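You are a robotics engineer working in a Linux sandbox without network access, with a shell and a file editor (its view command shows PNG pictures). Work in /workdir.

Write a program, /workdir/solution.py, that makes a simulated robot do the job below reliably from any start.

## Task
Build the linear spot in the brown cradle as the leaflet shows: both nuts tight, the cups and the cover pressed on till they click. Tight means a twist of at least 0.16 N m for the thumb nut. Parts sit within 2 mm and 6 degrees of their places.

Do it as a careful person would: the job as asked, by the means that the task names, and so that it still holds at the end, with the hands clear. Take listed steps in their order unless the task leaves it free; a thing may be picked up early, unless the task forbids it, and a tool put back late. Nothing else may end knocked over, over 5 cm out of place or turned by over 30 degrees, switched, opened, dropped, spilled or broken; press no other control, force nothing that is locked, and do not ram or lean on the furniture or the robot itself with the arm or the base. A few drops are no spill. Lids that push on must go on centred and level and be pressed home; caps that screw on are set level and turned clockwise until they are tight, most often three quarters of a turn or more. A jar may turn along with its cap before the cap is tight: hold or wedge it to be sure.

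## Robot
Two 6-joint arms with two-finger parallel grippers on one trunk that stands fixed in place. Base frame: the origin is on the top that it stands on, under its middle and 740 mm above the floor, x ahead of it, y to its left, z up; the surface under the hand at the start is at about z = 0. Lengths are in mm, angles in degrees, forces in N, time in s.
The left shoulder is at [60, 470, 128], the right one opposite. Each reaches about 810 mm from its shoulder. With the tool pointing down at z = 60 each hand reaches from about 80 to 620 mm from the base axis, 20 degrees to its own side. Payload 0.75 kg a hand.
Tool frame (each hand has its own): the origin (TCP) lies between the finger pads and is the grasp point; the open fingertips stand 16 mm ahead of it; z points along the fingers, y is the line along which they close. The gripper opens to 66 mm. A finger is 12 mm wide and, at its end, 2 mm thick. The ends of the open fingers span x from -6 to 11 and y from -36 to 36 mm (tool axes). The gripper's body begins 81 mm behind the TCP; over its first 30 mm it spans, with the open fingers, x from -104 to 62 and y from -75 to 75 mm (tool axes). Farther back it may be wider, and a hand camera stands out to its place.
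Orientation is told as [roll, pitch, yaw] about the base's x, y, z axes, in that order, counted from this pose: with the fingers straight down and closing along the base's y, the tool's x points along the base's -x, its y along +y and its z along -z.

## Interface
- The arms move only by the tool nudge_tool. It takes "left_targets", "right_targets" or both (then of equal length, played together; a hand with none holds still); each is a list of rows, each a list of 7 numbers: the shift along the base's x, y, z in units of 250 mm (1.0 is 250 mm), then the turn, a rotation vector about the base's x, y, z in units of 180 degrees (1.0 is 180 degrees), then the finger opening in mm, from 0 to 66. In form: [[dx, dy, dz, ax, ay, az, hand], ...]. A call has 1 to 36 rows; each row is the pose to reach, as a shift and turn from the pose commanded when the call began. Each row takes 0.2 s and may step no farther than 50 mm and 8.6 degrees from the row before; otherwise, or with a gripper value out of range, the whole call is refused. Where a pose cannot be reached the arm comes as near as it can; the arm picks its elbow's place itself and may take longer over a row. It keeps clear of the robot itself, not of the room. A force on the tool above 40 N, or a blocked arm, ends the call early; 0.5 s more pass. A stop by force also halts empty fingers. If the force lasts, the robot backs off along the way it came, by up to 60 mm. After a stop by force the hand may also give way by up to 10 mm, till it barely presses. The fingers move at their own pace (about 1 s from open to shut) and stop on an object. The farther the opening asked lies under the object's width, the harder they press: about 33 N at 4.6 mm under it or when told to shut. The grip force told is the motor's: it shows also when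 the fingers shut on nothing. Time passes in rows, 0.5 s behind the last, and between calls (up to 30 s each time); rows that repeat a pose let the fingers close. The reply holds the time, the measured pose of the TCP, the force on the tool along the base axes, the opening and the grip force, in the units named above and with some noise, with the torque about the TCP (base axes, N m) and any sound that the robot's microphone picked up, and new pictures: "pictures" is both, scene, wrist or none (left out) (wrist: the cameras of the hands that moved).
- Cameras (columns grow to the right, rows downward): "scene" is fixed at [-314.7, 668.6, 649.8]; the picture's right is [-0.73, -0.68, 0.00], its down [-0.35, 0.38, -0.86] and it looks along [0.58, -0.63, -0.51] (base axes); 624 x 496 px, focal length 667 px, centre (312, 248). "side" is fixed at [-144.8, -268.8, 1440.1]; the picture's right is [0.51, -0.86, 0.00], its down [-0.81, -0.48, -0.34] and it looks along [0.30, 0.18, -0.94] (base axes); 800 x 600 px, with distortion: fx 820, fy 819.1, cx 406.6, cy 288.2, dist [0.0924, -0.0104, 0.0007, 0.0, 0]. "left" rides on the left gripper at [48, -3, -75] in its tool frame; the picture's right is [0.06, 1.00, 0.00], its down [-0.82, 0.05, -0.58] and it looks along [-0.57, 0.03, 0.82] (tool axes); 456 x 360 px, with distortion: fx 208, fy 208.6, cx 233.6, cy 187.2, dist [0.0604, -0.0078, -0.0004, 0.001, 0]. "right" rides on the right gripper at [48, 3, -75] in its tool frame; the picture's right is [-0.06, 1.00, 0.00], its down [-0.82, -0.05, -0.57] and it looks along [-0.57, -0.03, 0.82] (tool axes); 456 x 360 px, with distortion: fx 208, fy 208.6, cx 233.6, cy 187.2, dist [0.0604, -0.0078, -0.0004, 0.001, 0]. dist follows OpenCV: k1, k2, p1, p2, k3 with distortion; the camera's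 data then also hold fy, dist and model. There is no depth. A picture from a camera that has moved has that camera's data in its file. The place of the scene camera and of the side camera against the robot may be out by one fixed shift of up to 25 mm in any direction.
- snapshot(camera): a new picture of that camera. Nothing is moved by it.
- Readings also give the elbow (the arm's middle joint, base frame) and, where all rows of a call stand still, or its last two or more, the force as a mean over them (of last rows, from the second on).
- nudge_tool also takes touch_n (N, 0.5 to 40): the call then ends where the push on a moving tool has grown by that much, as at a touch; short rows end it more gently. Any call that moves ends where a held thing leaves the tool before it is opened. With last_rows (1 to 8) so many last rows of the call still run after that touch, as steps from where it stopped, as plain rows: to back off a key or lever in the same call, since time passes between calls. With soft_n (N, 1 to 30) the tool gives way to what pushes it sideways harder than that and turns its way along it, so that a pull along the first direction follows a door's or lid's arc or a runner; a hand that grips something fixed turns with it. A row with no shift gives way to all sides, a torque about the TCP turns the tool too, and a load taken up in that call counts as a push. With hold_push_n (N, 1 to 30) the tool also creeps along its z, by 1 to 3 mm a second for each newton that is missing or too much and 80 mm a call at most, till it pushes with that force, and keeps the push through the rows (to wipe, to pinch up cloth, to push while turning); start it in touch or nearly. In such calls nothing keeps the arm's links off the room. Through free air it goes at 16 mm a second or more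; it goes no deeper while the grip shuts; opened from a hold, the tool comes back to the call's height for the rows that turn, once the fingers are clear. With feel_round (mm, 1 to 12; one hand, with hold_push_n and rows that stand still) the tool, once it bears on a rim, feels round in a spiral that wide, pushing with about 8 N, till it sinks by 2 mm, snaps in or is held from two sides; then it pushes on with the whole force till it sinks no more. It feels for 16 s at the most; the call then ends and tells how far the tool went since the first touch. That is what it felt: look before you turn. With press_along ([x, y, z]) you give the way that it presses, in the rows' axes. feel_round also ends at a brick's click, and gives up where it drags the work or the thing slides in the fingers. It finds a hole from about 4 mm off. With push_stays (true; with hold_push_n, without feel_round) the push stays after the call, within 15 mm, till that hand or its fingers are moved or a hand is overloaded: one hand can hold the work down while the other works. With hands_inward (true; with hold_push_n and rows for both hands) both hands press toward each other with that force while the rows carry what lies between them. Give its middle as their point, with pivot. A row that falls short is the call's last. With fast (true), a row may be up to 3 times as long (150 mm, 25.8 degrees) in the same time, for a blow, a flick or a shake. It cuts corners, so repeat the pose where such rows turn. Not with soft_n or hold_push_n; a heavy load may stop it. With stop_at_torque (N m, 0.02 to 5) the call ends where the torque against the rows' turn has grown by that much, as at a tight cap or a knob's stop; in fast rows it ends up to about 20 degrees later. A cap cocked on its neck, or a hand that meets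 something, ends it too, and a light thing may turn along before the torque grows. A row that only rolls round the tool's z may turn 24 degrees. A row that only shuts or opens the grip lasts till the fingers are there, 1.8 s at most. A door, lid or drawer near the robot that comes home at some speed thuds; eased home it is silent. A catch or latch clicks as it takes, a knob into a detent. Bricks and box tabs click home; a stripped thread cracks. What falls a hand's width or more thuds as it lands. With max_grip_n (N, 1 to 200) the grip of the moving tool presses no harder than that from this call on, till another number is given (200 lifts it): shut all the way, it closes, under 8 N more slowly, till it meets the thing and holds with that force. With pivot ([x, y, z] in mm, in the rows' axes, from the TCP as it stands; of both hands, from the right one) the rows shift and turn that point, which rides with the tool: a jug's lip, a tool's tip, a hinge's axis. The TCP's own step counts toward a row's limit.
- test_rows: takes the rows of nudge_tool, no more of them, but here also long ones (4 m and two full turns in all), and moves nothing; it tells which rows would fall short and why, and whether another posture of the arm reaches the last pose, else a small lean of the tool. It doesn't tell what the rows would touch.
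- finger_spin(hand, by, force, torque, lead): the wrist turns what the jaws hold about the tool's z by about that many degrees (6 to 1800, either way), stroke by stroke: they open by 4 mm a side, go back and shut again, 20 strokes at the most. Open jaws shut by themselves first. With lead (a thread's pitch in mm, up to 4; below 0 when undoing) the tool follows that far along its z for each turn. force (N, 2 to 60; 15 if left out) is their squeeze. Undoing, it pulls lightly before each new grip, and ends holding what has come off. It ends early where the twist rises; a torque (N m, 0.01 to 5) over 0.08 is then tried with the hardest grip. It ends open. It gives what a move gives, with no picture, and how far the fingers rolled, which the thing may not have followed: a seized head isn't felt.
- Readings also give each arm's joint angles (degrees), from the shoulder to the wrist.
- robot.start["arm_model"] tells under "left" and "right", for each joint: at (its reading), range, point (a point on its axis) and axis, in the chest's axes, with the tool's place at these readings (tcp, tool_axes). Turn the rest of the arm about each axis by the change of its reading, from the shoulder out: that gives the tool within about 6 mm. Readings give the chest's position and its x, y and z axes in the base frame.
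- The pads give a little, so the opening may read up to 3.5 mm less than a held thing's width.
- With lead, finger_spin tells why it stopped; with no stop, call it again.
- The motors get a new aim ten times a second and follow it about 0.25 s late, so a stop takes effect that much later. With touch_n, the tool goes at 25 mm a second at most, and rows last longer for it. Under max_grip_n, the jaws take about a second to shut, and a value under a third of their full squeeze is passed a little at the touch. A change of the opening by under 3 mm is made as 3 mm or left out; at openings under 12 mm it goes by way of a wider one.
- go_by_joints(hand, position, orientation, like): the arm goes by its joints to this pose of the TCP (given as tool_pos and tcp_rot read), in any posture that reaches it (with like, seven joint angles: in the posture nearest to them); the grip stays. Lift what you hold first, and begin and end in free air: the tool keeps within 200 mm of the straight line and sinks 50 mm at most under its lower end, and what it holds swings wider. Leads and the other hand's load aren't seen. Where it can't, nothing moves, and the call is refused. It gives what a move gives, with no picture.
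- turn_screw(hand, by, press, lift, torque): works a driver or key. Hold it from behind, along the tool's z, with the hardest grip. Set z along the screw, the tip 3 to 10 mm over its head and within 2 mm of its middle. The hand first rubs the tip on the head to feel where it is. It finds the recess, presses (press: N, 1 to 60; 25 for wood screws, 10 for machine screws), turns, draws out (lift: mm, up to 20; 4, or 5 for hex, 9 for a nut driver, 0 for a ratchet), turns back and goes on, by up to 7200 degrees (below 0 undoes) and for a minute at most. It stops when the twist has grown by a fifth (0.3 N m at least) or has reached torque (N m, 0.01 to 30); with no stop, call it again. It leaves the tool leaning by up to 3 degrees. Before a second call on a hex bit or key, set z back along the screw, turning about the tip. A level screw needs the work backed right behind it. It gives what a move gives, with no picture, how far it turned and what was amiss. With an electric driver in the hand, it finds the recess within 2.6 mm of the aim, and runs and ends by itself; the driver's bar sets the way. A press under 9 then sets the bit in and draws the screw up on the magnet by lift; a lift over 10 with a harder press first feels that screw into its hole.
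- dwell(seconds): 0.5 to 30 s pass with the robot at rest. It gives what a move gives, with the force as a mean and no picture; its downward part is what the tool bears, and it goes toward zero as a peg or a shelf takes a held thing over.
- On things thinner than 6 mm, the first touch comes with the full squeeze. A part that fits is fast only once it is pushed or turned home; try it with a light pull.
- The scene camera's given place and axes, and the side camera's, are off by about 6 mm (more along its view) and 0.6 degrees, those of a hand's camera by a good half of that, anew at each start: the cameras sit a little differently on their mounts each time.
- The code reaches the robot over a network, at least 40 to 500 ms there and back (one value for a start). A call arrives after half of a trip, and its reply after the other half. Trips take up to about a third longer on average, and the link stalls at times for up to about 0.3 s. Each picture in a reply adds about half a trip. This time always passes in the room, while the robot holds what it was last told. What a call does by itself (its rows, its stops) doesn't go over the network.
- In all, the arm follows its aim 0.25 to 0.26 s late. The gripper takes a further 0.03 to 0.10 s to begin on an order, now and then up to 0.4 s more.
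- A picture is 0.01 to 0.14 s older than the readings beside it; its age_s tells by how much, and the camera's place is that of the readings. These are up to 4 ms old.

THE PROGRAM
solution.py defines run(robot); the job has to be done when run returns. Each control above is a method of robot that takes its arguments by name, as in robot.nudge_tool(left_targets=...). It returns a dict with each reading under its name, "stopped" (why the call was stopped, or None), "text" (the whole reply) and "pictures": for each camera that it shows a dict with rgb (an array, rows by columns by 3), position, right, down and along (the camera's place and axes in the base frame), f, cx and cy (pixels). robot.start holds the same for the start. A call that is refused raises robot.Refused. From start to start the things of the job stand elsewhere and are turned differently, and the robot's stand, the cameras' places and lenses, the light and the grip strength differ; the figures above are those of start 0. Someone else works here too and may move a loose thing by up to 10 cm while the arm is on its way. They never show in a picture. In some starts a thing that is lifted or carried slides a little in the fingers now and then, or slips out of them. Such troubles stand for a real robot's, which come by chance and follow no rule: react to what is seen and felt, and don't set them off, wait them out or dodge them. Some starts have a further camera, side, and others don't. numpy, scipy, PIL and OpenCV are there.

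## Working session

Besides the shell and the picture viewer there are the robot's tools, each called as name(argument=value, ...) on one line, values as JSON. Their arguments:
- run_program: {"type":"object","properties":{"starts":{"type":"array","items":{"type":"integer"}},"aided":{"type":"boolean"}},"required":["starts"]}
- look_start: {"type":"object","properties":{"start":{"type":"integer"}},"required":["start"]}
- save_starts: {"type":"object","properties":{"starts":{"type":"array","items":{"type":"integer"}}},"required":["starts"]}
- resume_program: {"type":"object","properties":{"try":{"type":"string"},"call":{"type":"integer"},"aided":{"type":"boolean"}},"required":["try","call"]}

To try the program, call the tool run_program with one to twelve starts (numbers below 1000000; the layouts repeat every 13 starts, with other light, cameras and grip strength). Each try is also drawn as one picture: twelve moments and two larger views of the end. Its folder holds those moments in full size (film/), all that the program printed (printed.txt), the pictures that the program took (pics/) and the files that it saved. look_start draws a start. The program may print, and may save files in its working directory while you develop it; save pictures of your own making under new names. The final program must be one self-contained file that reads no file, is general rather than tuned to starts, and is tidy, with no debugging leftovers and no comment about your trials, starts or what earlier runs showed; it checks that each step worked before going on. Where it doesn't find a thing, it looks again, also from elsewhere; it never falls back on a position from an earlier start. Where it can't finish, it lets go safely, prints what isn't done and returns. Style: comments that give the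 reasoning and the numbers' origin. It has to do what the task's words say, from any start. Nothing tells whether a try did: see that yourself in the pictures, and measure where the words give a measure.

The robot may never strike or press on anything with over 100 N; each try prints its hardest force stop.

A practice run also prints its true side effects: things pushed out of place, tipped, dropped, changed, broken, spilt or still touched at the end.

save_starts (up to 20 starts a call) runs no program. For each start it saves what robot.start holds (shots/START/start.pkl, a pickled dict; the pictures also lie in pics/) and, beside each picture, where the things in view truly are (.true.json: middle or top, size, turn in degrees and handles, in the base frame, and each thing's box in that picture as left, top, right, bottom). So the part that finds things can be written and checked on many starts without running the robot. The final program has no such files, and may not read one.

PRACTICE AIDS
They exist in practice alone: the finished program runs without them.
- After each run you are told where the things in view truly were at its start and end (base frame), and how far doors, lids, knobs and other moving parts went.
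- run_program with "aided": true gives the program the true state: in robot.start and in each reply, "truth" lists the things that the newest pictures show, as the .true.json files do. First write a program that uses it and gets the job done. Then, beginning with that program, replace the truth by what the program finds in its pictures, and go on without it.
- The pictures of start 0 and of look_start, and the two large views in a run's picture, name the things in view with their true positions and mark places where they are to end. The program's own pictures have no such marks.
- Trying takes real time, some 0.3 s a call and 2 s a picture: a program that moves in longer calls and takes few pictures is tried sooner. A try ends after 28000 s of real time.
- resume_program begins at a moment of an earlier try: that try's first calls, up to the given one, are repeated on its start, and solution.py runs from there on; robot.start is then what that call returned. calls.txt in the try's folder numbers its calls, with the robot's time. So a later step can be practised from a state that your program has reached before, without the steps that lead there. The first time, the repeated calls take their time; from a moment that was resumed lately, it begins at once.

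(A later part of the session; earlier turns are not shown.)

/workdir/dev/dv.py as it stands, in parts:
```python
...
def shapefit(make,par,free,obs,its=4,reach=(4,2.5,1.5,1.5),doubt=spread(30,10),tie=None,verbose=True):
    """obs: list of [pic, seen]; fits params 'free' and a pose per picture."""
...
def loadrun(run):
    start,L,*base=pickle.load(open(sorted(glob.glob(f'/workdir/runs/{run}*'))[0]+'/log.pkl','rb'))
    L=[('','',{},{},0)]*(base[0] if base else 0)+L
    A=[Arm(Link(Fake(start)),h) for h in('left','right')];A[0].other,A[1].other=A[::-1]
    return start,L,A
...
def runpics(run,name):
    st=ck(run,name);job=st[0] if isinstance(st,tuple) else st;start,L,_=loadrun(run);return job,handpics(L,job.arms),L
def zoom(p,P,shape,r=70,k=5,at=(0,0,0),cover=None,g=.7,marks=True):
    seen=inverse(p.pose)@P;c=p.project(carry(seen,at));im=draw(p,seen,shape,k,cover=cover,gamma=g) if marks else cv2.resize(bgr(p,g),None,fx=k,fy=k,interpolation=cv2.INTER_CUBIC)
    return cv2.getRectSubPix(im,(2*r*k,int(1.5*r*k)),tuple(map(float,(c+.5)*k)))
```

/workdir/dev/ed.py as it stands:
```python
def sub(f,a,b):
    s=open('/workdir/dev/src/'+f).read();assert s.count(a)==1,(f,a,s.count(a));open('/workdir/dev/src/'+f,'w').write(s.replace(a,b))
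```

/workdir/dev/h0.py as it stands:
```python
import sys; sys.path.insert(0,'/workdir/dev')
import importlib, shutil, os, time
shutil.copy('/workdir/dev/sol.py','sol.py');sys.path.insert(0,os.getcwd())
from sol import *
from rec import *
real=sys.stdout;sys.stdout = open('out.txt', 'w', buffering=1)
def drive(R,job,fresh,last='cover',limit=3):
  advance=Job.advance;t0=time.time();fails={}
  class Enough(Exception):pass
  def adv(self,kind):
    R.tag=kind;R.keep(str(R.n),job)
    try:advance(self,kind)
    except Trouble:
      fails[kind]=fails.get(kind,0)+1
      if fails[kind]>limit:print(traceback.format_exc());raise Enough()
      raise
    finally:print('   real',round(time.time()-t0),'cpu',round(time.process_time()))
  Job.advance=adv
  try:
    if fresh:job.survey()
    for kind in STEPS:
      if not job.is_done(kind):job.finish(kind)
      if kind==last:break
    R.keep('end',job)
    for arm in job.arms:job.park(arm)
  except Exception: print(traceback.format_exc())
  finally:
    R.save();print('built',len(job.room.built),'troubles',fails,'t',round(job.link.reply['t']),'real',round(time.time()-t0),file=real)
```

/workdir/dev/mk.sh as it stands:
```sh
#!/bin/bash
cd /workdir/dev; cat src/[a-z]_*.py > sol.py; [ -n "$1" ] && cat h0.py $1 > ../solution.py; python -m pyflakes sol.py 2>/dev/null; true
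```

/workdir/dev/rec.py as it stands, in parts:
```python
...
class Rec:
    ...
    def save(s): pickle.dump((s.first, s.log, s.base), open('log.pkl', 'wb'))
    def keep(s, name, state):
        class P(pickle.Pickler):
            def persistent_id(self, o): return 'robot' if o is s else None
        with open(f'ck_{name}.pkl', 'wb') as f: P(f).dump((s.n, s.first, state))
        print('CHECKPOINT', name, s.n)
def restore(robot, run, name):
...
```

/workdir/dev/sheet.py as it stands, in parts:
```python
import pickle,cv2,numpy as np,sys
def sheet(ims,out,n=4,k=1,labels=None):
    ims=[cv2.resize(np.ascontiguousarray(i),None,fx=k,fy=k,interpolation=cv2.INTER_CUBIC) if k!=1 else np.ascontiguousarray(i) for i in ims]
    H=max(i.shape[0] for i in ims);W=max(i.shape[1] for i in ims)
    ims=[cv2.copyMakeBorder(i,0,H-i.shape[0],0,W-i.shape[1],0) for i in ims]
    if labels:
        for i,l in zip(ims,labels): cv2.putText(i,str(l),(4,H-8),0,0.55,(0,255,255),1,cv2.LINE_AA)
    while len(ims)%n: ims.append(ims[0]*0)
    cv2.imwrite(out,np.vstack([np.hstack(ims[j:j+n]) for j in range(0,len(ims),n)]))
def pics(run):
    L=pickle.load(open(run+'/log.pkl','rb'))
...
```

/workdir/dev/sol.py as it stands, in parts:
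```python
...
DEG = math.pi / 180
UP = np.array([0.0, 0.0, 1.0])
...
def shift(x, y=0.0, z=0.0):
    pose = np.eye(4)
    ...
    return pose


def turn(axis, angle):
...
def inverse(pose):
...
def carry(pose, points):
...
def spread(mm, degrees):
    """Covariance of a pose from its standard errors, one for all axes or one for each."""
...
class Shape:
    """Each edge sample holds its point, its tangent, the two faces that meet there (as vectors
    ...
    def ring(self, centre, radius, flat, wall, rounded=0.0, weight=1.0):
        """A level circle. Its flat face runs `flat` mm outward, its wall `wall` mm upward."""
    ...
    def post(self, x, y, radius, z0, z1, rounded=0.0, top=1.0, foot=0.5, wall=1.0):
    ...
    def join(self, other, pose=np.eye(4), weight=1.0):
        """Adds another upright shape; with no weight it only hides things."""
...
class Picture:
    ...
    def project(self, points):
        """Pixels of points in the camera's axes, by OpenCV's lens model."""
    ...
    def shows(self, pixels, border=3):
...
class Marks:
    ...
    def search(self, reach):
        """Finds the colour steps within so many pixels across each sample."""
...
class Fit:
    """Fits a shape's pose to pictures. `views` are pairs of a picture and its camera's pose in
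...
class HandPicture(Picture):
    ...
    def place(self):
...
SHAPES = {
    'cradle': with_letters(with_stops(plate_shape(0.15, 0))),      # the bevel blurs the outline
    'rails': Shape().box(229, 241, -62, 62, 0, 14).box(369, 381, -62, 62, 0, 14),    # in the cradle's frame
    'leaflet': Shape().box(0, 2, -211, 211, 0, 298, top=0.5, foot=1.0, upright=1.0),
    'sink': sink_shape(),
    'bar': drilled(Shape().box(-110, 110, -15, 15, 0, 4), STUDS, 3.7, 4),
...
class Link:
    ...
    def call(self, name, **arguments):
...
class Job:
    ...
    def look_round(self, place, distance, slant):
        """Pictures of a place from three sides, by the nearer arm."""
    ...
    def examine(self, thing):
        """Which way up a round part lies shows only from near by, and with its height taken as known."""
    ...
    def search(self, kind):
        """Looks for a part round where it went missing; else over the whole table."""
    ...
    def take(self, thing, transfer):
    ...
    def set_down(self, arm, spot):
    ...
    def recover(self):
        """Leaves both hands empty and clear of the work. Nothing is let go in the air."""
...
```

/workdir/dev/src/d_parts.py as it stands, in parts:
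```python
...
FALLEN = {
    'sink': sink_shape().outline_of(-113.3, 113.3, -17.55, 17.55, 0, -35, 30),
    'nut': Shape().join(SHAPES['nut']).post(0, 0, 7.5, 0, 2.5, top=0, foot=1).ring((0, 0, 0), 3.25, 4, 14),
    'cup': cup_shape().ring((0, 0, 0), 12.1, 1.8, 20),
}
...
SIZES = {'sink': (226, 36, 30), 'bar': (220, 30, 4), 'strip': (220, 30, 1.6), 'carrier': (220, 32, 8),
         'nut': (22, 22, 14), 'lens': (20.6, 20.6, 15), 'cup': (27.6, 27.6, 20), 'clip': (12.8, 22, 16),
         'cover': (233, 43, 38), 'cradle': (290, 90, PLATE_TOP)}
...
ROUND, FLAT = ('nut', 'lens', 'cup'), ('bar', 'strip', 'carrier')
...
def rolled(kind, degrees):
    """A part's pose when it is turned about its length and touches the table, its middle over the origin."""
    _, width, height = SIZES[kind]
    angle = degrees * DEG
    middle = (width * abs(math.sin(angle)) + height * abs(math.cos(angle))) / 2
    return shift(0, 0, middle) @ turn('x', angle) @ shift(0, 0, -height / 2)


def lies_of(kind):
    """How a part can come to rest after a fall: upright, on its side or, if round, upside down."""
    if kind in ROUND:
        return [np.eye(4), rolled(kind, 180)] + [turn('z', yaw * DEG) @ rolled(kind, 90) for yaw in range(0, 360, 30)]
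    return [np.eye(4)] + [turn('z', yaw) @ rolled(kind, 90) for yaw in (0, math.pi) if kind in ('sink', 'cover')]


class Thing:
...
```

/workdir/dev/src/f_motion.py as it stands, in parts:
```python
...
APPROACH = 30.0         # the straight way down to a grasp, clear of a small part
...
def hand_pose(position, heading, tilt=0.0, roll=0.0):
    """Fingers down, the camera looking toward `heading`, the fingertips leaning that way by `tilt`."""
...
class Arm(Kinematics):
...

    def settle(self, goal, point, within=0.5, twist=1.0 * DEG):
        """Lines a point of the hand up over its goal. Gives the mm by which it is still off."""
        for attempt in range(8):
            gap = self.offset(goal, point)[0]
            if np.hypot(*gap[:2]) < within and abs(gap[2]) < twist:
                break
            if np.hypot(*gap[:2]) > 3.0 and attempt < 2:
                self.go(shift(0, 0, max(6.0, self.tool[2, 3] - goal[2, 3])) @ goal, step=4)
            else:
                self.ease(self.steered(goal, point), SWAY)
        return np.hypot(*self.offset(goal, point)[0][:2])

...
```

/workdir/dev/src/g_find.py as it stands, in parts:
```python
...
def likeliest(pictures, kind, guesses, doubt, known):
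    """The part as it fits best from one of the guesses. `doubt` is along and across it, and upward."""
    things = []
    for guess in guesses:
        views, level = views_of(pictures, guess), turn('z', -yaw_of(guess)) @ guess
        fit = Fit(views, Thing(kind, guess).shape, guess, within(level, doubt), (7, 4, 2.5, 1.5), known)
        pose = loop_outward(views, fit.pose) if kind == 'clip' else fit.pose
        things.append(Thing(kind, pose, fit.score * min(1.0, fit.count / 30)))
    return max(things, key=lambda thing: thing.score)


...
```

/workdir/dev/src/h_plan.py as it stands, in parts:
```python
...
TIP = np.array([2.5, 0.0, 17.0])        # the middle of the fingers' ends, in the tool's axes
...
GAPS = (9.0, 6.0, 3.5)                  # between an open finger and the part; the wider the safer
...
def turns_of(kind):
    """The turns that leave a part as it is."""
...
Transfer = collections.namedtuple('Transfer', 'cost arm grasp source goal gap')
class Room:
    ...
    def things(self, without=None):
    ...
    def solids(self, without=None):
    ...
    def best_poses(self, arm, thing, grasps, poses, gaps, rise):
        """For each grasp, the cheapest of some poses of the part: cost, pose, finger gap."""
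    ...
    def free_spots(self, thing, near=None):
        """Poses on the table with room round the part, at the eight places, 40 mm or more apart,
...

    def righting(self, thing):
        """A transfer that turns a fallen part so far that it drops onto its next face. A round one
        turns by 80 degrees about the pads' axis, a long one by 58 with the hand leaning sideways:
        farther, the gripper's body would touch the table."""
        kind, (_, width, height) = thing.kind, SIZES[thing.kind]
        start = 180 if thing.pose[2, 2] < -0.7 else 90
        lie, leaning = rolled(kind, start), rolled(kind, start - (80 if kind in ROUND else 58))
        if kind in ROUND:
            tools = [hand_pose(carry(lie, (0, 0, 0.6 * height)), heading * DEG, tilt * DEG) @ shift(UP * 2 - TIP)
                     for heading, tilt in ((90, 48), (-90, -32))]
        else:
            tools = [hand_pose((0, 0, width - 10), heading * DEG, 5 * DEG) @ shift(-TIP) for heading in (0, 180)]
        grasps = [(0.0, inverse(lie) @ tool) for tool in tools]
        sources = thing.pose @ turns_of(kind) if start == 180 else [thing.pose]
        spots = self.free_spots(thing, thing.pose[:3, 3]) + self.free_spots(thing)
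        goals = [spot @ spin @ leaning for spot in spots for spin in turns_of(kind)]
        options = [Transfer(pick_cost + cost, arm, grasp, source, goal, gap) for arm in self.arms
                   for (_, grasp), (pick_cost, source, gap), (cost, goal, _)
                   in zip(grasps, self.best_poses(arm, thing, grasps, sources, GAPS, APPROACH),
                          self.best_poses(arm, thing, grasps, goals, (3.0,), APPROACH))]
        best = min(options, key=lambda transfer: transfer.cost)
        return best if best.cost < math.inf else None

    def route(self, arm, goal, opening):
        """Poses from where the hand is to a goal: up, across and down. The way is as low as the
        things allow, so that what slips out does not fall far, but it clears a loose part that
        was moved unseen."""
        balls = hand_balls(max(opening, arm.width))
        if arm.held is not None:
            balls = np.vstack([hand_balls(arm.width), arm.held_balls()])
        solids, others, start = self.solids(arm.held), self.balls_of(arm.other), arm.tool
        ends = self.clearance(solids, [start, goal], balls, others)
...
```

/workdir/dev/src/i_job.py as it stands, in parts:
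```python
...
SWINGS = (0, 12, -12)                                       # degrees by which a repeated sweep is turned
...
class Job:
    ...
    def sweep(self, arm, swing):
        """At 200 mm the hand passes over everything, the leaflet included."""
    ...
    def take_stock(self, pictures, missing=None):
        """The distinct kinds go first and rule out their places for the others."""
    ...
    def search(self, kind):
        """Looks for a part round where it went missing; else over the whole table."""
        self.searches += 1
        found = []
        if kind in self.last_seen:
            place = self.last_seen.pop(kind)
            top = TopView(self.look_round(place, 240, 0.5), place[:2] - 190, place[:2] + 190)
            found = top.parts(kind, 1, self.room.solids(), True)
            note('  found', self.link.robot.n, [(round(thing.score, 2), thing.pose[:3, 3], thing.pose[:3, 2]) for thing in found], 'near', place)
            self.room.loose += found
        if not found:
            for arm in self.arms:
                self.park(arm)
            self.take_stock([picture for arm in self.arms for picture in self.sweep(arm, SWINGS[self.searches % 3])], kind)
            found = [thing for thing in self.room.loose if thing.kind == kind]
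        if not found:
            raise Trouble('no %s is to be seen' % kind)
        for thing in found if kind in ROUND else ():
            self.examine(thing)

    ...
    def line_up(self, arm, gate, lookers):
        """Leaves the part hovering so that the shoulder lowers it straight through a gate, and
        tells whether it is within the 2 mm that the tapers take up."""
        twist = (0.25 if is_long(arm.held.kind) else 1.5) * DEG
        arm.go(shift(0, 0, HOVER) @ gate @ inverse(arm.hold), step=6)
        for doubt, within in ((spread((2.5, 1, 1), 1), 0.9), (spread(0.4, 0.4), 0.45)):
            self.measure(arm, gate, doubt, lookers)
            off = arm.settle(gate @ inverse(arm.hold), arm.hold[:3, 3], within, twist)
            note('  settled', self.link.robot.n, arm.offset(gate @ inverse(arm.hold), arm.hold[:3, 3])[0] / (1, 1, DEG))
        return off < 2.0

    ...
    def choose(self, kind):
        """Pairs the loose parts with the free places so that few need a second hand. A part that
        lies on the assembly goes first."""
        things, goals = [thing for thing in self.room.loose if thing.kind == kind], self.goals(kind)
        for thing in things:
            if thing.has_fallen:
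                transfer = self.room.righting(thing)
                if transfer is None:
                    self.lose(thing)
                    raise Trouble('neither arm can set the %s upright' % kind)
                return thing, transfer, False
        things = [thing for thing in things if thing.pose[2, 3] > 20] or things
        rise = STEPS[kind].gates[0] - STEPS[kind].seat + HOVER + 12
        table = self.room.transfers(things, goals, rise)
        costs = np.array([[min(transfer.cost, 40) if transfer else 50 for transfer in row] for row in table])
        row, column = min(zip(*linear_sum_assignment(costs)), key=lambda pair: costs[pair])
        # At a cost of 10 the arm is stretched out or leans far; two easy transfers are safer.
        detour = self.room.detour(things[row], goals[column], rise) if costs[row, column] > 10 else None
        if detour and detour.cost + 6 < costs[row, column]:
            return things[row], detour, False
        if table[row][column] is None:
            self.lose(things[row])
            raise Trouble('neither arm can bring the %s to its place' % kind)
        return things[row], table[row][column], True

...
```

```bash
cd /workdir; cat runs/053_start59/out.txt | cut -c1-220
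```

```text
  examined 104 0.96 [224.84 -65.29   0.17] axis [-0.  0.  1.] was [-0.01 -0.01  1.  ]
GALLERY nut up 104 116 [224.81 -65.26   7.17]
CHECKPOINT nutup 116
RIGHTING 116 left 0.1 [224.84 -65.29  14.  ] [ 221.78 -113.34   13.26] 32
  refit nut [-0.19  0.11 -0.04  0.03  0.   -0.  ] 0.69 26
  refit nut [-0.   -0.04 -0.05  0.03 -0.03 -0.  ] 0.68 30
  at grasp [-0.21 -0.38 -0.25  0.43  0.21  0.08]
  in hand [-0.17 -0.01 -0.05  0.04 -0.18  0.13] 0.6 26 21.6
  in hand [ 0.06  0.01 -0.34  0.19  0.04 -0.  ] 0.58 28 21.6
  in hand [-0.1  -0.01 -0.82  0.74  0.22  0.  ] 0.64 24 21.6
  lowered to 11.763959770471313 143 [-0.17  0.12  0.45  0.2   0.15 -0.28] [1.1, -2.0, 1.7]
  found 153 [(0.93, array([ 217.58, -125.62,   12.23]), array([ 0.24,  0.97, -0.02]))] near [ 221.5  -113.75    0.  ]
  examined 159 0.64 [ 218.07 -125.7    12.43] axis [0.26 0.97 0.03] was [ 0.24  0.97 -0.02]
  # 160 {'taken': ''}
TRUTH [([220.0, -117.0, 12.0], [23.0, 23.0, 14.0], [-4.0, 27.0])]
GALLERY nut side 161 173 [ 219.88 -118.94   12.67]
CHECKPOINT nutside 173
Traceback (most recent call last):
  File "solution.py", line 54, in run
    thing=flip(thing);gallery(thing,'down')
  File "solution.py", line 42, in flip
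    tr=job.room.righting(thing);print('RIGHTING',R.n,tr.arm.side,round(tr.cost,1),tr.source[:3,3],tr.goal[:3,3],round(math.degrees(math.acos(-(tr.source@tr.grasp)[2,2]))))
                                                     ^^^^^^
AttributeError: 'NoneType' object has no attribute 'arm'
```

```bash
cd /workdir/dev; cat > t39.py <<'E'
from dv import *
import re
run,kind,tag=sys.argv[1:4]
job,V,L=runpics(run,kind+tag)
txt=open(glob.glob(f'/workdir/runs/{run}*')[0]+'/out.txt').read()
a,b,c=re.search(r'GALLERY %s %s (\d+) (\d+) \[(.*?)\]'%(kind,tag),txt).groups();a,b=int(a),int(b);c=np.array(c.split(),float)
P=[p for p in V if a-6<p.call<=b];ims=[]
for p in P:
    d=np.linalg.norm(p.pose[:3,3]-c);r=int(4600/d)
    im=cv2.resize(zoom(p,shift(c),SHAPES[kind],r,6,(0,0,0),marks=False),(400,300));cv2.putText(im,'%d %.0f el %.0f'%(p.call,d,math.degrees(math.asin((p.pose[2,3]-c[2])/d))),(3,14),0,.5,(0,255,255));ims.append(im)
ims+=[ims[0]*0]*(9-len(ims));cv2.imwrite(sys.argv[4] if len(sys.argv)>4 else 'v/a.png',np.vstack([np.hstack(ims[k:k+3]) for k in(0,3,6)]))
E
python t39.py 053 nut up v/a.png; python t39.py 053 nut side v/b.png
```

```text
(no output)
```

View /workdir/dev/v/b.png

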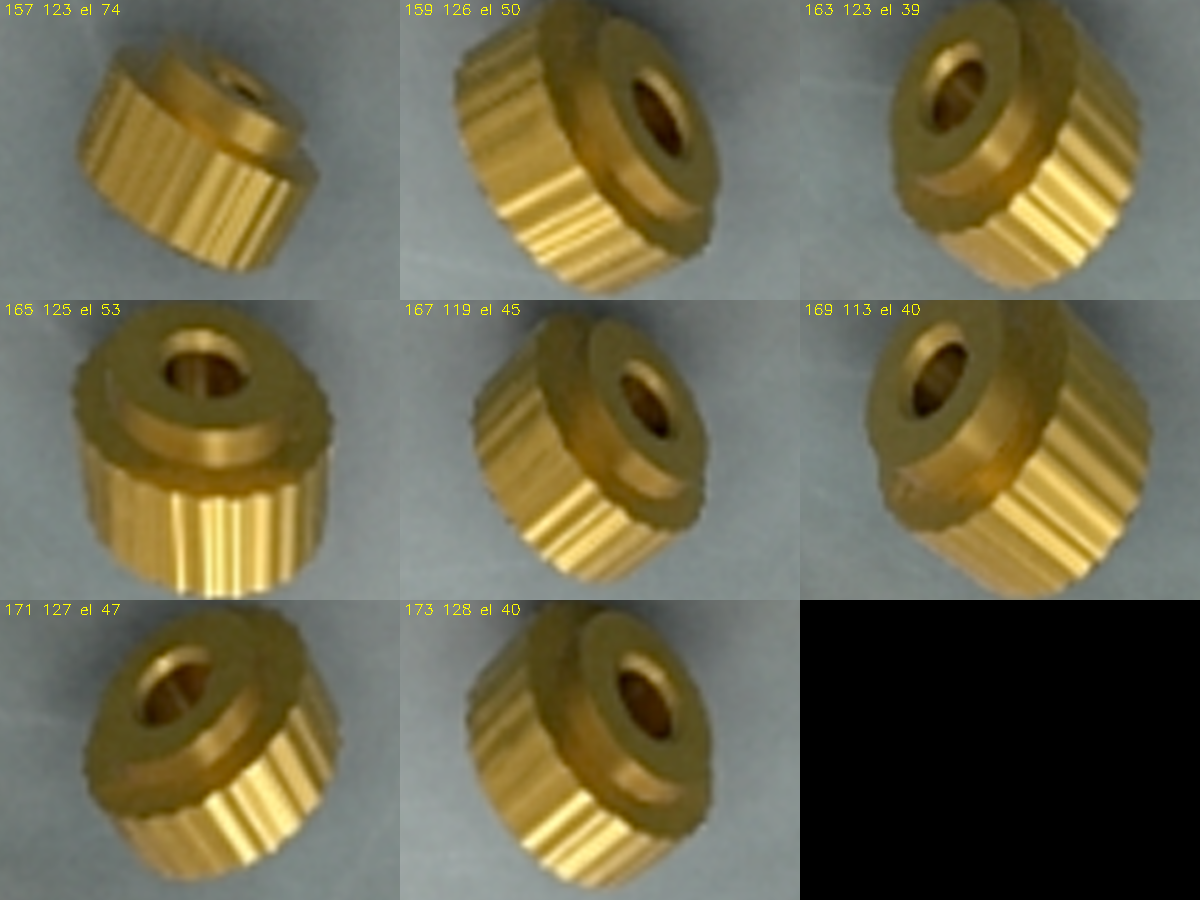

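```bash
cd /workdir/dev; cat > t40.py <<'E'
from dv import *
import re
def gallery(run,kind,tag,before=6):
    job,V,L=runpics(run,kind+tag)
    txt=open(glob.glob(f'/workdir/runs/{run}*')[0]+'/out.txt').read()
    a,b,c=re.search(r'GALLERY %s %s (\d+) (\d+) \[(.*?)\]'%(kind,tag),txt).groups();a,b=int(a),int(b);c=np.array(c.split(),float)
    t=min((t for t in job.room.loose if t.kind==kind),key=lambda t:math.dist(t.pose[:2,3],c[:2]))
    return job,[p for p in V if a-before<p.call<=b],t
if __name__=='__main__':
    def make(R,z0,z1,rt,rc,rh,rh0):
        s=Shape().post(0,0,R,z0,z1,top=0,foot=1).ring((0,0,14),rt,-7,-2).ring((0,0,14),rh,5,-14)
        return s.post(0,0,rc,0,z0,top=0,foot=1).ring((0,0,0),rh0,4,14)
    par=dict(R=11,z0=3,z1=14,rt=10.5,rc=7.5,rh=3.25,rh0=3.5);obs=[]
    for tag in('up','side'):
        job,P,t=gallery('053','nut',tag)
        f=Fit([(p,p.pose) for p in P],make(**par),t.pose,spread(2,3),(4,2.5,1.5));print(tag,f.pose[:3,3],f.pose[:3,2],f.score)
        obs+=[[p,inverse(p.pose)@f.pose,spread(.3,.3)] for p in P]
    par=shapefit(make,par,list(par),obs)
    ims=[cv2.resize(zoom(o[0],o[0].pose@o[1],make(**par),36,6,(0,0,7)),(320,240)) for o in obs];ims+=[ims[0]*0]*(20-len(ims))
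    cv2.imwrite('v/a.png',np.vstack([np.hstack(ims[k:k+4]) for k in(0,4,8,12)]))
E
python t40.py
```

```text
up [224.77 -65.4    0.3 ] [0. 0. 1.] 0.8948983505945534
side [ 217.72 -125.     11.78] [0.26 0.97 0.02] 0.7181697612732094
rms 0.275 R=11.28(0.02) z0=3.17(0.04) z1=15.39(5.32) rt=10.44(0.03) rc=7.61(0.05) rh=3.23(0.02) rh0=3.15(0.04)
```

View /workdir/dev/v/a.png

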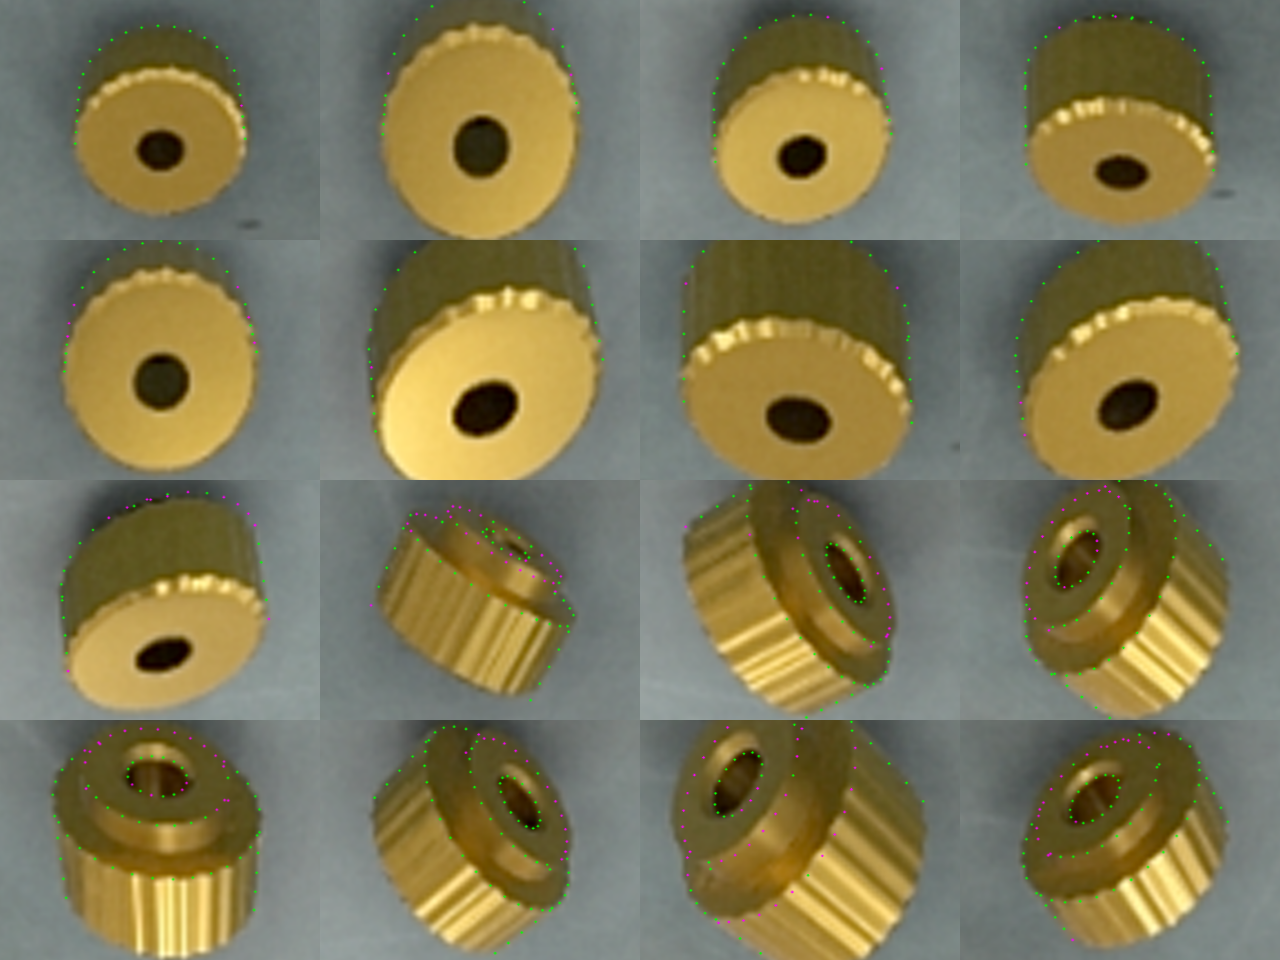

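```bash
cd /workdir/dev; cat > /tmp/e.py <<'E'
from ed import sub
sub('d_parts.py',"""    'nut': Shape().join(SHAPES['nut']).post(0, 0, 7.5, 0, 2.5, top=0, foot=1).ring((0, 0, 0), 3.25, 4, 14),
""","""    'nut': (Shape().post(0, 0, 11.3, 3.2, 13, top=0, foot=1).post(0, 0, 7.6, 0, 3.2, top=0, foot=0.3, wall=0)
            .ring((0, 0, 14), 10.5, -7, -2).ring((0, 0, 14), 3.25, 5, -14).ring((0, 0, 0), 3.2, 4, 14)),
""")
sub('d_parts.py','''    _, width, height = SIZES[kind]
    angle = degrees * DEG
    middle = (width * abs(math.sin(angle)) + height * abs(math.cos(angle))) / 2
    return shift(0, 0, middle) @ turn('x', angle) @ shift(0, 0, -height / 2)
''','''    pose = turn('x', degrees * DEG) @ shift(0, 0, -SIZES[kind][2] / 2)
    return shift(0, 0, -carry(pose, FALLEN.get(kind, SHAPES[kind]).edges[:, :3])[:, 2].min()) @ pose
''')
sub('d_parts.py','''    """How a part can come to rest after a fall: upright, on its side or, if round, upside down."""
    if kind in ROUND:
        return [np.eye(4), rolled(kind, 180)] + [turn('z', yaw * DEG) @ rolled(kind, 90) for yaw in range(0, 360, 30)]
''','''    """How a part can come to rest after a fall: upright, on its side or, if round, upside down.
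    A lens can also lie on its taper."""
    if kind in ROUND:
        sides = [rolled(kind, lean) for lean in ((90, 59) if kind == 'lens' else (90,))]
        return [np.eye(4), rolled(kind, 180)] + [turn('z', yaw * DEG) @ lie for lie in sides for yaw in range(0, 360, 30)]
''')
sub('g_find.py','''    """The part as it fits best from one of the guesses. `doubt` is along and across it, and upward."""''',
'''    """The part as it fits best from one of the guesses. `doubt` is along and across it, and upward.
    Upside down, a nut fits nearly as well as upright, but 3 mm too low: so its height counts too."""''')
sub('g_find.py','''        things.append(Thing(kind, pose, fit.score * min(1.0, fit.count / 30)))
''','''        afloat = (pose[2, 3] - guess[2, 3]) ** 2 / (49 * doubt[2, 2])
        things.append(Thing(kind, pose, fit.score * min(1.0, fit.count / 30) / (1 + afloat)))
''')
s=open('src/h_plan.py').read()
a=s.index('    def righting(');b=s.index('    def route(')
new='''    def righting(self, thing, swing):
        """A transfer that turns a fallen part by so many degrees, from where it drops onto its next
        face. A round one turns about the pads' axis, with the tool leaning by 48 degrees at one end:
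        farther, the gripper's body would touch the table. For a long one the hand leans sideways."""
        kind, (_, width, height) = thing.kind, SIZES[thing.kind]
        lean = math.acos(np.clip(thing.pose[2, 2], -1, 1)) / DEG
        swing = min(swing, lean - 10)
        lie, leaning = rolled(kind, lean), rolled(kind, lean - swing)
        if kind in ROUND:
            tools = [hand_pose(carry(lie, (0, 0, 0.6 * height)), heading * DEG, tilt * DEG) @ shift(UP * 2 - TIP)
                     for heading, tilt in ((90, 48), (-90, 48 - swing))]
        else:
            tools = [hand_pose((0, 0, width - 10), heading * DEG, 5 * DEG) @ shift(-TIP) for heading in (0, 180)]
        grasps = [(0.0, inverse(lie) @ tool) for tool in tools]
        sources = thing.pose @ turns_of(kind) if lean > 135 else [thing.pose]
        spots = self.free_spots(thing, thing.pose[:3, 3]) + self.free_spots(thing)
        goals = [spot @ spin @ leaning for spot in spots for spin in turns_of(kind)]
        options = [Transfer(pick_cost + cost, arm, grasp, source, goal, gap) for arm in self.arms
                   for (_, grasp), (pick_cost, source, gap), (cost, goal, _)
                   in zip(grasps, self.best_poses(arm, thing, grasps, sources, GAPS, APPROACH),
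                          self.best_poses(arm, thing, grasps, goals, (3.0,), APPROACH))]
        best = min(options, key=lambda transfer: transfer.cost)
        return best if best.cost < math.inf else None

'''
open('src/h_plan.py','w').write(s[:a]+new+s[b:])
sub('i_job.py',"transfer = self.room.righting(thing)","transfer = (kind in ROUND and self.room.righting(thing, 80)) or self.room.righting(thing, 60)")
sub('i_job.py',"""            self.take_stock([picture for arm in self.arms for picture in self.sweep(arm, SWINGS[self.searches % 3])], kind)
""","""            swing = SWINGS[self.searches % 3]
            self.take_stock([picture for arm in self.arms for picture in self.sweep(arm, swing)], kind)
""")
sub('f_motion.py',"def settle(self, goal, point, within=0.5,","def settle(self, goal, point, near=0.5,")
sub('f_motion.py',"if np.hypot(*gap[:2]) < within and","if np.hypot(*gap[:2]) < near and")
sub('i_job.py',"for doubt, within in ((","for doubt, near in ((")
sub('i_job.py',"arm.hold[:3, 3], within, twist)","arm.hold[:3, 3], near, twist)")
E
PYTHONPATH=. python /tmp/e.py; cat > t41.py <<'E'
from t40 import *
import time
for spec in sys.argv[1:]:
    run,kind,tag=spec.split(':');job,P,t=gallery(run,kind,tag);c=carry(t.pose,(0,0,SIZES[kind][2]/2));place=shift(c[0],c[1],0)
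    for k in range(0,len(P),3):
        Q=P[k:k+3];t0=time.process_time();out={}
        for l in lies_of(kind):
            s=likeliest(Q,kind,[place@l],spread((2,2,.4),(1,1,10)),job.room.solids(t));lean=round(math.degrees(math.acos(np.clip(l[2,2],-1,1))))
            if s.score>out.get(lean,(0,))[0]:out[lean]=(round(s.score,2),round(s.pose[2,3]-l[2,3],1),round(math.degrees(math.atan2(*s.pose[1::-1,2]))))
        print(spec,[p.call for p in Q],out,round(time.process_time()-t0,1))
E
python t41.py 053:nut:up 053:nut:side; cat > /tmp/t.py <<'E'
from dv import *
job,V,L=runpics('046_start59','469')
for lo,hi in((470,476),(479,482)):
  P=[p for p in V if lo<=p.call<=hi]
  print([round(likeliest(P,'nut',[shift(207,-68.5)@l],spread((2,2,.4),(1,1,10)),job.room.solids()).score,2) for l in lies_of('nut')])
for k in ROUND+('sink','cover'):print(k,[rolled(k,a)[:3,3] for a in (0,10,59,90,180)])
E
PYTHONPATH=. python /tmp/t.py
```

```text
053:nut:up [100, 102, 104] {0: (0.95, 0.2, 145), 180: (0.49, 1.8, 49), 90: (0.34, -0.6, -65)} 0.8
053:nut:up [106, 108, 110] {0: (0.89, 0.2, 50), 180: (0.42, 2.3, 173), 90: (0.41, -0.3, -67)} 0.8
053:nut:up [112, 114, 116] {0: (0.84, 0.5, -121), 180: (0.34, 2.7, 10), 90: (0.34, -1.2, -78)} 0.9
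053:nut:side [157, 159, 163] {0: (0.44, -0.2, 145), 180: (0.5, -0.0, 17), 90: (0.83, 0.5, 75)} 0.8
053:nut:side [165, 167, 169] {0: (0.39, -0.3, -148), 180: (0.44, -0.1, 118), 90: (0.79, 0.4, 76)} 1.0
053:nut:side [171, 173] {0: (0.51, 0.5, -173), 180: (0.47, 0.3, 172), 90: (0.91, 0.2, 75)} 0.6Traceback (most recent call last):
  File "/tmp/t.py", line 1, in <module>
    from dv import *
  File "/workdir/dev/dv.py", line 5, in <module>
    from sol import *
  File "/workdir/dev/sol.py", line 7, in <module>
    import cv2
ModuleNotFoundError: No module named 'cv2'
```

```bash
cd /workdir/dev; cp /tmp/t.py t42.py; python t42.py
cat > y2.py <<'E'
def run(robot):
  R,job=restore(robot,'053_start59','nutside');job.link.reply=robot.start
  full={'nut':'thumb nut','lens':'cell lens','cup':'glare cup'}
  def truth(kind,near):
    r=R.snapshot(camera='scene');job.link.call('nudge_tool',left_targets=[[0]*6+[job.arms[0].opening]],pictures='none')
    T=[t for t in r.get('truth',[]) if t['name']==full[kind]]
    print('TRUTH',sorted(((t['centre'],t['size'],t.get('foot_top_z')) for t in T),key=lambda a:math.dist(a[0][:2],near[:2]))[:1])
  def gallery(thing,tag):
    place=carry(thing.pose,(0,0,SIZES[thing.kind][2]/2));n=R.n
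    for slant in(1.2,):job.look_round(place,125,slant)
    print('GALLERY',thing.kind,tag,n,R.n,place)
    R.keep(thing.kind+tag,job)
  def flip(thing):
    tr=job.room.righting(thing,80) or job.room.righting(thing,60)
    print('RIGHTING',R.n,tr.arm.side,round(tr.cost,1),tr.source[:3,3],tr.goal[:3,3],round(math.degrees(math.acos(-(tr.source@tr.grasp)[2,2]))),round(math.degrees(math.acos(tr.goal[2,2]))))
    job.take(thing,tr);job.set_down(tr.arm,tr.goal);job.search(thing.kind)
    new=job.room.loose[-1];truth(thing.kind,new.pose[:3,3]);return new
  try:
    for kind in('nut','lens','cup'):
      try:
        thing=min((t for t in job.room.loose if t.kind==kind),key=lambda t:abs(math.dist(t.pose[:2,3],(60,470*np.sign(t.pose[1,3])))-330)-1000*t.has_fallen)
        if not thing.has_fallen:
          job.examine(thing);gallery(thing,'up')
          thing.pose=shift(*thing.pose[:2,3])@rolled(kind,180)
          thing=flip(thing);gallery(thing,'side')
        if abs(thing.pose[2,2])<.3:
          h=SIZES[kind][2]/2;c=carry(thing.pose,(0,0,h));thing.pose=shift(c)@turn('z',math.pi)@shift(-c)@thing.pose
          thing=flip(thing);gallery(thing,'down')
        for k in range(3):
          if thing.has_fallen:thing=flip(thing);R.keep(kind+str(k),job)
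      except Trouble as t:
        print('TROUBLE',R.n,t);job.recover()
      except Exception: print(traceback.format_exc());job.recover()
  except Exception: print(traceback.format_exc())
  finally:R.save()
E
./mk.sh y2.py
```

```text
[0.79, 0.92, 0.47, 0.45, 0.58, 0.49, 0.44, 0.36, 0.38, 0.34, 0.5, 0.53, 0.53, 0.36]
[0.95, 0.88, 0.43, 0.37, 0.28, 0.33, 0.31, 0.34, 0.57, 0.35, 0.42, 0.43, 0.37, 0.32]
nut [array([0., 0., 0.]), array([0.  , 1.22, 1.32]), array([0.  , 6.  , 8.04]), array([ 0. ,  7. , 11.3]), array([ 0.,  0., 14.])]
lens [array([ 0. ,  0. , -0.3]), array([0.  , 1.3 , 0.81]), array([0.  , 6.43, 5.37]), array([ 0.  ,  7.5 , 10.05]), array([ 0. ,  0. , 14.7])]
cup [array([0., 0., 0.]), array([0.  , 1.74, 2.4 ]), array([ 0.  ,  8.57, 11.86]), array([ 0.  , 10.  , 13.84]), array([ 0. ,  0. , 20.4])]
sink [array([0., 0., 0.]), array([0.  , 2.6 , 3.05]), array([ 0.  , 12.86, 15.04]), array([ 0.  , 15.  , 17.55]), array([ 0.,  0., 30.])]
cover [array([ 0. ,  0. , -0.5]), array([0.  , 3.3 , 3.15]), array([ 0.  , 16.29, 17.74]), array([ 0., 19., 21.]), array([ 0.,  0., 38.])]
```

resume_program(try="053_start59", call=173, aided=true)

```text
start 59: the program ran to its end; ended at 1521 s after 410 calls; force stops 0; side effects: none; picture: runs/054_start59/film.png
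truly, at the start (base frame, mm): heat sink middle [243.0, 317.0, 27.0], turned 79.0 degrees; copper bar middle [335.0, 349.0, 16.0], turned -90.0 degrees; led strip middle [450.0, 363.0, 11.0], turned -76.0 degrees; lens carrier middle [544.0, 417.0, 4.0], turned 92.0 degrees; spring clip middle [211.0, -202.0, 8.0], turned 43.0 degrees; spring clip middle [286.0, -214.0, 8.0], turned -64.0 degrees; cell lens middle [456.0, 213.0, 8.0], turned 145.0 degrees; cell lens middle [279.0, 101.0, 8.0], turned 160.0 degrees; cell lens middle [214.0, -19.0, 8.0], turned 175.0 degrees; cell lens middle [303.0, -377.0, 8.0], turned 169.0 degrees; cell lens middle [141.0, -334.0, 8.0], turned -73.0 degrees; thumb nut middle [293.0, -74.0, 7.0], turned 117.0 degrees; thumb nut middle [225.0, -64.0, 7.0], turned -23.0 degrees; glare cup middle [141.0, 25.0, 10.0], turned 139.0 degrees; glare cup middle [500.0, -96.0, 10.0], turned 17.0 degrees; glare cup middle [512.0, 48.0, 10.0], turned -90.0 degrees
truly, at the end (base frame, mm): heat sink middle [243.0, 317.0, 27.0], turned 79.0 degrees; copper bar middle [335.0, 349.0, 16.0], turned -90.0 degrees; led strip middle [450.0, 363.0, 11.0], turned -76.0 degrees; lens carrier middle [544.0, 417.0, 4.0], turned 92.0 degrees; spring clip middle [211.0, -202.0, 8.0], turned 43.0 degrees; spring clip middle [286.0, -214.0, 8.0], turned -64.0 degrees; cell lens middle [456.0, 213.0, 8.0], turned 145.0 degrees; cell lens middle [279.0, 101.0, 8.0], turned 160.0 degrees; cell lens middle [214.0, -19.0, 8.0], turned 175.0 degrees; cell lens middle [115.0, -115.0, 8.0], turned -35.0 degrees; cell lens middle [141.0, -334.0, 8.0], turned -73.0 degrees; thumb nut middle [293.0, -74.0, 7.0], turned 117.0 degrees; thumb nut middle [103.0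, -29.0, 12.0], turned -90.0 degrees; glare cup middle [141.0, 25.0, 10.0], turned 139.0 degrees; glare cup middle [500.0, -96.0, 10.0], turned 17.0 degrees; glare cup middle [512.0, 48.0, 10.0], turned -90.0 degrees
```

```bash
cd /workdir; grep -v "in hand\|CHECKPOINT\|taken" runs/054_start59/out.txt | cut -c1-200
```

```text
RIGHTING 173 right 5.8 [ 221.69 -112.19   12.43] [ 220.   -103.78    1.32] 48 10
  refit nut [-0.6  -0.19 -1.16  0.2   0.64  0.02] 0.81 50
  refit nut [ 0.12 -0.54  0.52  0.18 -0.11 -0.  ] 0.83 40
  at grasp [-0.65  0.69 -0.61 -0.34  0.87  0.2 ]
  lowered to -0.18027384973133032 195 [ 0.   -1.21 -0.43 -0.45  0.43 -0.25] [0.1, -0.5, 0.4]
  found 204 [(0.95, array([ 219.81, -103.93,   13.58]), array([ 0.01,  0.01, -1.  ]))] near [ 220.  -104.9    0. ]
  examined 210 0.86 [ 219.97 -103.95   13.91] axis [ 0.    0.01 -1.  ] was [ 0.01  0.01 -1.  ]
TRUTH [([220.0, -102.0, 7.0], [23.0, 23.0, 14.0], [0.0, 14.0])]
GALLERY nut down 212 218 [ 219.99 -103.86    6.91]
RIGHTING 218 left 0.2 [ 219.97 -103.95   13.91] [106.91 -30.    12.58] 49 99
  refit nut [-0.02  0.01  0.13 -0.01  0.19  0.  ] 0.75 69
  refit nut [ 0.2  -0.17 -0.07  0.06  0.06  0.  ] 0.69 63
  at grasp [-1.63 -1.16 -1.05 -0.09  0.02  0.71]
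  lowered to 11.075638180312152 248 [ 0.01  0.36 -0.12  0.06  0.05 -0.21] [-0.3, 2.4, -0.2]
  found 258 [(0.97, array([279.42, -76.33,  10.32]), array([ 0., -0.,  1.]))] near [106.97 -30.01   0.  ]
  examined 264 0.34 [283.04 -75.51  10.37] axis [-0.01  0.    1.  ] was [ 0. -0.  1.]
TRUTH [([293.0, -74.0, 7.0], [23.0, 23.0, 14.0], [0.0, 14.0])]
  examined 272 0.97 [ 303.56 -378.34   -0.27] axis [ 0.01 -0.01  1.  ] was [-0.  0.  1.]
GALLERY lens up 272 278 [ 303.62 -378.41    7.23]
RIGHTING 278 right 0.3 [ 303.56 -378.34   14.7 ] [272.87  -1.91  12.39] 32 100
  refit lens [ 0.17 -0.77 -0.17  0.03  0.02  0.  ] 0.73 16
  refit lens [-0.36  0.5  -0.02 -0.02 -0.01  0.  ] 0.75 21
  at grasp [ 0.12 -0.29  0.34  0.67  0.27  0.22]
  lowered to 10.88806580493713 302 [ 0.19 -0.15  0.39 -0.32  0.15 -0.54] [0.6, 2.5, -0.1]
  found 311 [(0.94, array([288.73,   1.26,  11.23]), array([-0.98, -0.21,  0.  ]))] near [273.16  -1.63   0.  ]
  examined 317 0.85 [288.61   1.66  10.89] axis [-0.97 -0.25  0.01] was [-0.98 -0.21  0.  ]
TRUTH [([282.0, 1.0, 11.0], [21.0, 20.0, 15.0], [-2.0, 23.0])]
GALLERY lens side 319 325 [281.34  -0.18  10.93]
RIGHTING 325 left 1.0 [274.07  -2.02  10.89] [175.92 -74.08   0.81] 32 10
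  refit lens [ 0.06  0.08 -0.9  -0.07 -0.37 -0.  ] 0.56 24
  refit lens [-0.12  0.05 -0.01 -0.07 -0.12 -0.  ] 0.57 28
  at grasp [-0.45 -0.45  0.18 -0.02  0.36 -0.07]
  lowered to -0.6936017279209139 352 [ 0.33 -0.19  1.27 -0.33  0.54  0.18] [-1.0, 1.0, 0.8]
  found 363 [(0.93, array([173.85, -74.54,  15.56]), array([ 0.  , -0.01, -1.  ]))] near [175.86 -74.61   0.  ]
  examined 369 0.85 [174.   -74.56  15.51] axis [-0.01 -0.01 -1.  ] was [ 0.   -0.01 -1.  ]
TRUTH []
GALLERY lens down 371 378 [173.96 -74.61   8.01]
RIGHTING 378 left 0.1 [174.   -74.56  15.51] [ 118.7  -128.59   12.28] 33 99
  refit lens [-0.21 -0.3  -0.07  0.   -0.01 -0.  ] 0.64 16
  refit lens [ 0.11 -0.29 -0.08  0.01 -0.    0.  ] 0.68 18
  at grasp [ 0.21  0.41 -0.13 -0.32  0.21 -0.1 ]
  lowered to 10.775002425567784 405 [ 0.06  0.68  0.65 -0.15 -0.1  -0.08] [-0.4, 0.5, 0.3]
  found 416 [(0.94, array([ 119.16, -122.84,    5.4 ]), array([-0.22, -0.83,  0.52]))] near [ 118.37 -129.28    0.  ]
  examined 422 0.85 [ 121.4  -124.11    6.13] axis [-0.45 -0.73  0.52] was [-0.22 -0.83  0.52]
TRUTH [([118.0, -128.0, 10.0], [21.0, 20.0, 15.0], [-6.0, 26.0])]
RIGHTING 424 right 2.2 [ 121.4  -124.11    6.13] [ 115.   -118.7     0.81] 48 10
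  refit lens [-0.02 -0.02  0.25 -0.02  0.02  0.02] 1.0 24
  refit lens [-0.04  0.18 -0.01  0.01 -0.01 -0.01] 1.0 21
  at grasp [ 0.53  0.01 -0.05  0.03  0.54 -0.3 ]
  lowered to -0.6936017279209139 451 [-0.36  0.95  0.35 -0.3   0.6  -0.08] [0.5, 1.6, -0.2]
  found 460 [(1.0, array([ 114.5 , -117.11,   -0.29]), array([-0.01, -0.  ,  1.  ]))] near [ 114.64 -117.82    0.  ]
  examined 466 0.93 [ 114.63 -116.92   -0.69] axis [-0.01  0.01  1.  ] was [-0.01 -0.    1.  ]
TRUTH [([115.0, -115.0, 8.0], [21.0, 20.0, 15.0], [0.0, 15.0])]
  examined 475 0.98 [ 366.02 -449.31   -0.01] axis [0. 0. 1.] was [ 0. -0.  1.]
GALLERY cup up 475 481 [ 366.05 -449.27    9.99]
RIGHTING 481 right 0.3 [ 366.02 -449.31   20.4 ] [241.47  25.08  15.45] 32 100
  refit cup [-0.09 -0.4   0.06 -0.    0.   -0.  ] 1.0 40
  refit cup [ 0.04  0.21 -0.   -0.02 -0.    0.  ] 1.0 48
  at grasp [-0.07  0.46 -0.3   0.19  0.25  0.11]
  lowered to 13.946597841742838 509 [-0.08 -1.33  0.16  0.26  0.17 -0.55] [0.6, 2.9, 0.7]
  found 519 [(0.86, array([249.41,  31.68,  13.83]), array([-0.86, -0.51, -0.01]))] near [241.45  24.97   0.  ]
  examined 525 0.83 [249.32  31.62  13.82] axis [-0.86 -0.51  0.01] was [-0.86 -0.51 -0.01]
TRUTH [([141.0, 25.0, 10.0], [28.0, 28.0, 20.0], [0.0, 20.0])]
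GALLERY cup side 527 533 [240.71  26.54  13.96]
RIGHTING 533 left 0.2 [232.1   21.46  13.82] [175.87 -73.5    2.4 ] 31 10
  refit cup [-0.34 -0.17  0.07 -0.05  0.03  0.  ] 1.0 24
  refit cup [ 0.06 -0.13  0.15  0.01  0.02  0.  ] 0.96 22
  at grasp [ 0.15 -0.08  0.2  -0.34  0.   -0.15]
  lowered to 0.9030767791811432 559 [-0.12 -0.26 -0.07  0.24  0.49 -0.04] [-1.4, 0.7, 1.4]
  found 569 [(0.99, array([ 269.48, -131.83,   11.37]), array([ 0., -0.,  1.]))] near [175.64 -73.65   0.  ]
  examined 575 0.34 [ 273.97 -134.4    10.45] axis [-0.01 -0.    1.  ] was [ 0. -0.  1.]
TRUTH [([141.0, 25.0, 10.0], [28.0, 28.0, 20.0], [0.0, 20.0])]
GALLERY cup down 577 583 [ 269.51 -131.86   21.37]
```

```bash
cd /workdir/dev; python t41.py 054:nut:down 054:lens:up 054:lens:side 054:lens:down 054:cup:up 054:cup:side; cat > t43.py <<'E'
from t40 import *
job,V,L=runpics('054','cupdown');P=[p for p in V if 563<=p.call<=583];c=np.array([175.,-74,10]);ims=[];Q=[]
for p in P:
    px=p.project(carry(inverse(p.pose),c))
    if not p.shows(px,15):continue
    d=np.linalg.norm(p.pose[:3,3]-c);r=int(5600/d);Q.append(p)
    im=cv2.resize(zoom(p,shift(c),SHAPES['cup'],r,6,(0,0,0),marks=False,g=.5),(400,300));cv2.putText(im,'%d %.0f el %.0f'%(p.call,d,math.degrees(math.asin((p.pose[2,3]-c[2])/d))),(3,14),0,.5,(0,255,255));ims.append(im)
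ims=(ims+[ims[0]*0]*6)[:6];cv2.imwrite('v/b.png',np.vstack([np.hstack(ims[k:k+3]) for k in(0,3)]))
print([round(likeliest(Q[:3],'cup',[shift(175,-74)@l],spread((2,2,.4),(1,1,10)),job.room.solids()).score,2) for l in lies_of('cup')])
E
python t43.py; python t39.py 054 cup side v/a.png; python -c "
import cv2,numpy as np
a=cv2.imread('v/a.png')[:600];b=cv2.imread('v/b.png');cv2.imwrite('v/a.png',np.vstack([a,b]))"
```

```text
054:nut:down [208, 210, 214] {0: (0.67, -0.3, 69), 180: (0.87, -0.0, 115), 90: (0.41, -0.8, 4)} 0.8
054:nut:down [216, 218] {0: (0.53, -0.7, 72), 180: (0.91, -0.3, 77), 90: (0.4, -0.0, -66)} 0.5
054:lens:up [268, 270, 272] {0: (0.97, -0.3, -49), 180: (0.31, 2.1, -172), 90: (0.61, 0.0, 60), 59: (0.72, -0.3, -155)} 1.5
054:lens:up [274, 276, 278] {0: (0.96, -0.0, -15), 180: (0.48, 1.3, -5), 90: (0.63, -0.8, 8), 59: (0.67, -0.1, 142)} 1.6
054:lens:side [315, 317, 321] {0: (0.5, 0.8, -140), 180: (0.31, 1.7, -4), 90: (0.81, 1.1, -166), 59: (0.59, 0.2, -148)} 1.7
054:lens:side [323, 325] {0: (0.6, 0.2, -10), 180: (0.42, -0.0, -132), 90: (0.9, 0.6, -167), 59: (0.61, 0.0, -126)} 1.1
054:lens:down [367, 369, 374] {0: (0.45, -1.5, 79), 180: (0.84, 0.8, -123), 90: (0.48, -1.3, -56), 59: (0.45, -1.9, -82)} 1.6
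054:lens:down [376, 378] {0: (0.65, -0.3, -142), 180: (0.88, 0.8, -29), 90: (0.59, -0.5, -86), 59: (0.67, -0.5, -58)} 1.2
054:cup:up [471, 473, 475] {0: (0.99, -0.0, 76), 180: (0.63, -0.9, -168), 90: (0.45, -0.7, -29)} 0.7
054:cup:up [477, 479, 481] {0: (0.95, 0.4, 138), 180: (0.7, -0.5, 178), 90: (0.4, -0.2, 0)} 0.8
054:cup:side [523, 525, 529] {0: (0.27, 1.3, -77), 180: (0.27, 1.7, 95), 90: (0.83, -0.1, -149)} 0.8
054:cup:side [531, 533] {0: (0.33, -0.0, 19), 180: (0.32, 0.3, 141), 90: (0.85, -0.2, -149)} 0.6
[0.71, 0.69, 0.55, 0.53, 0.48, 0.45, 0.5, 0.54, 0.51, 0.52, 0.52, 0.47, 0.5, 0.62]
```

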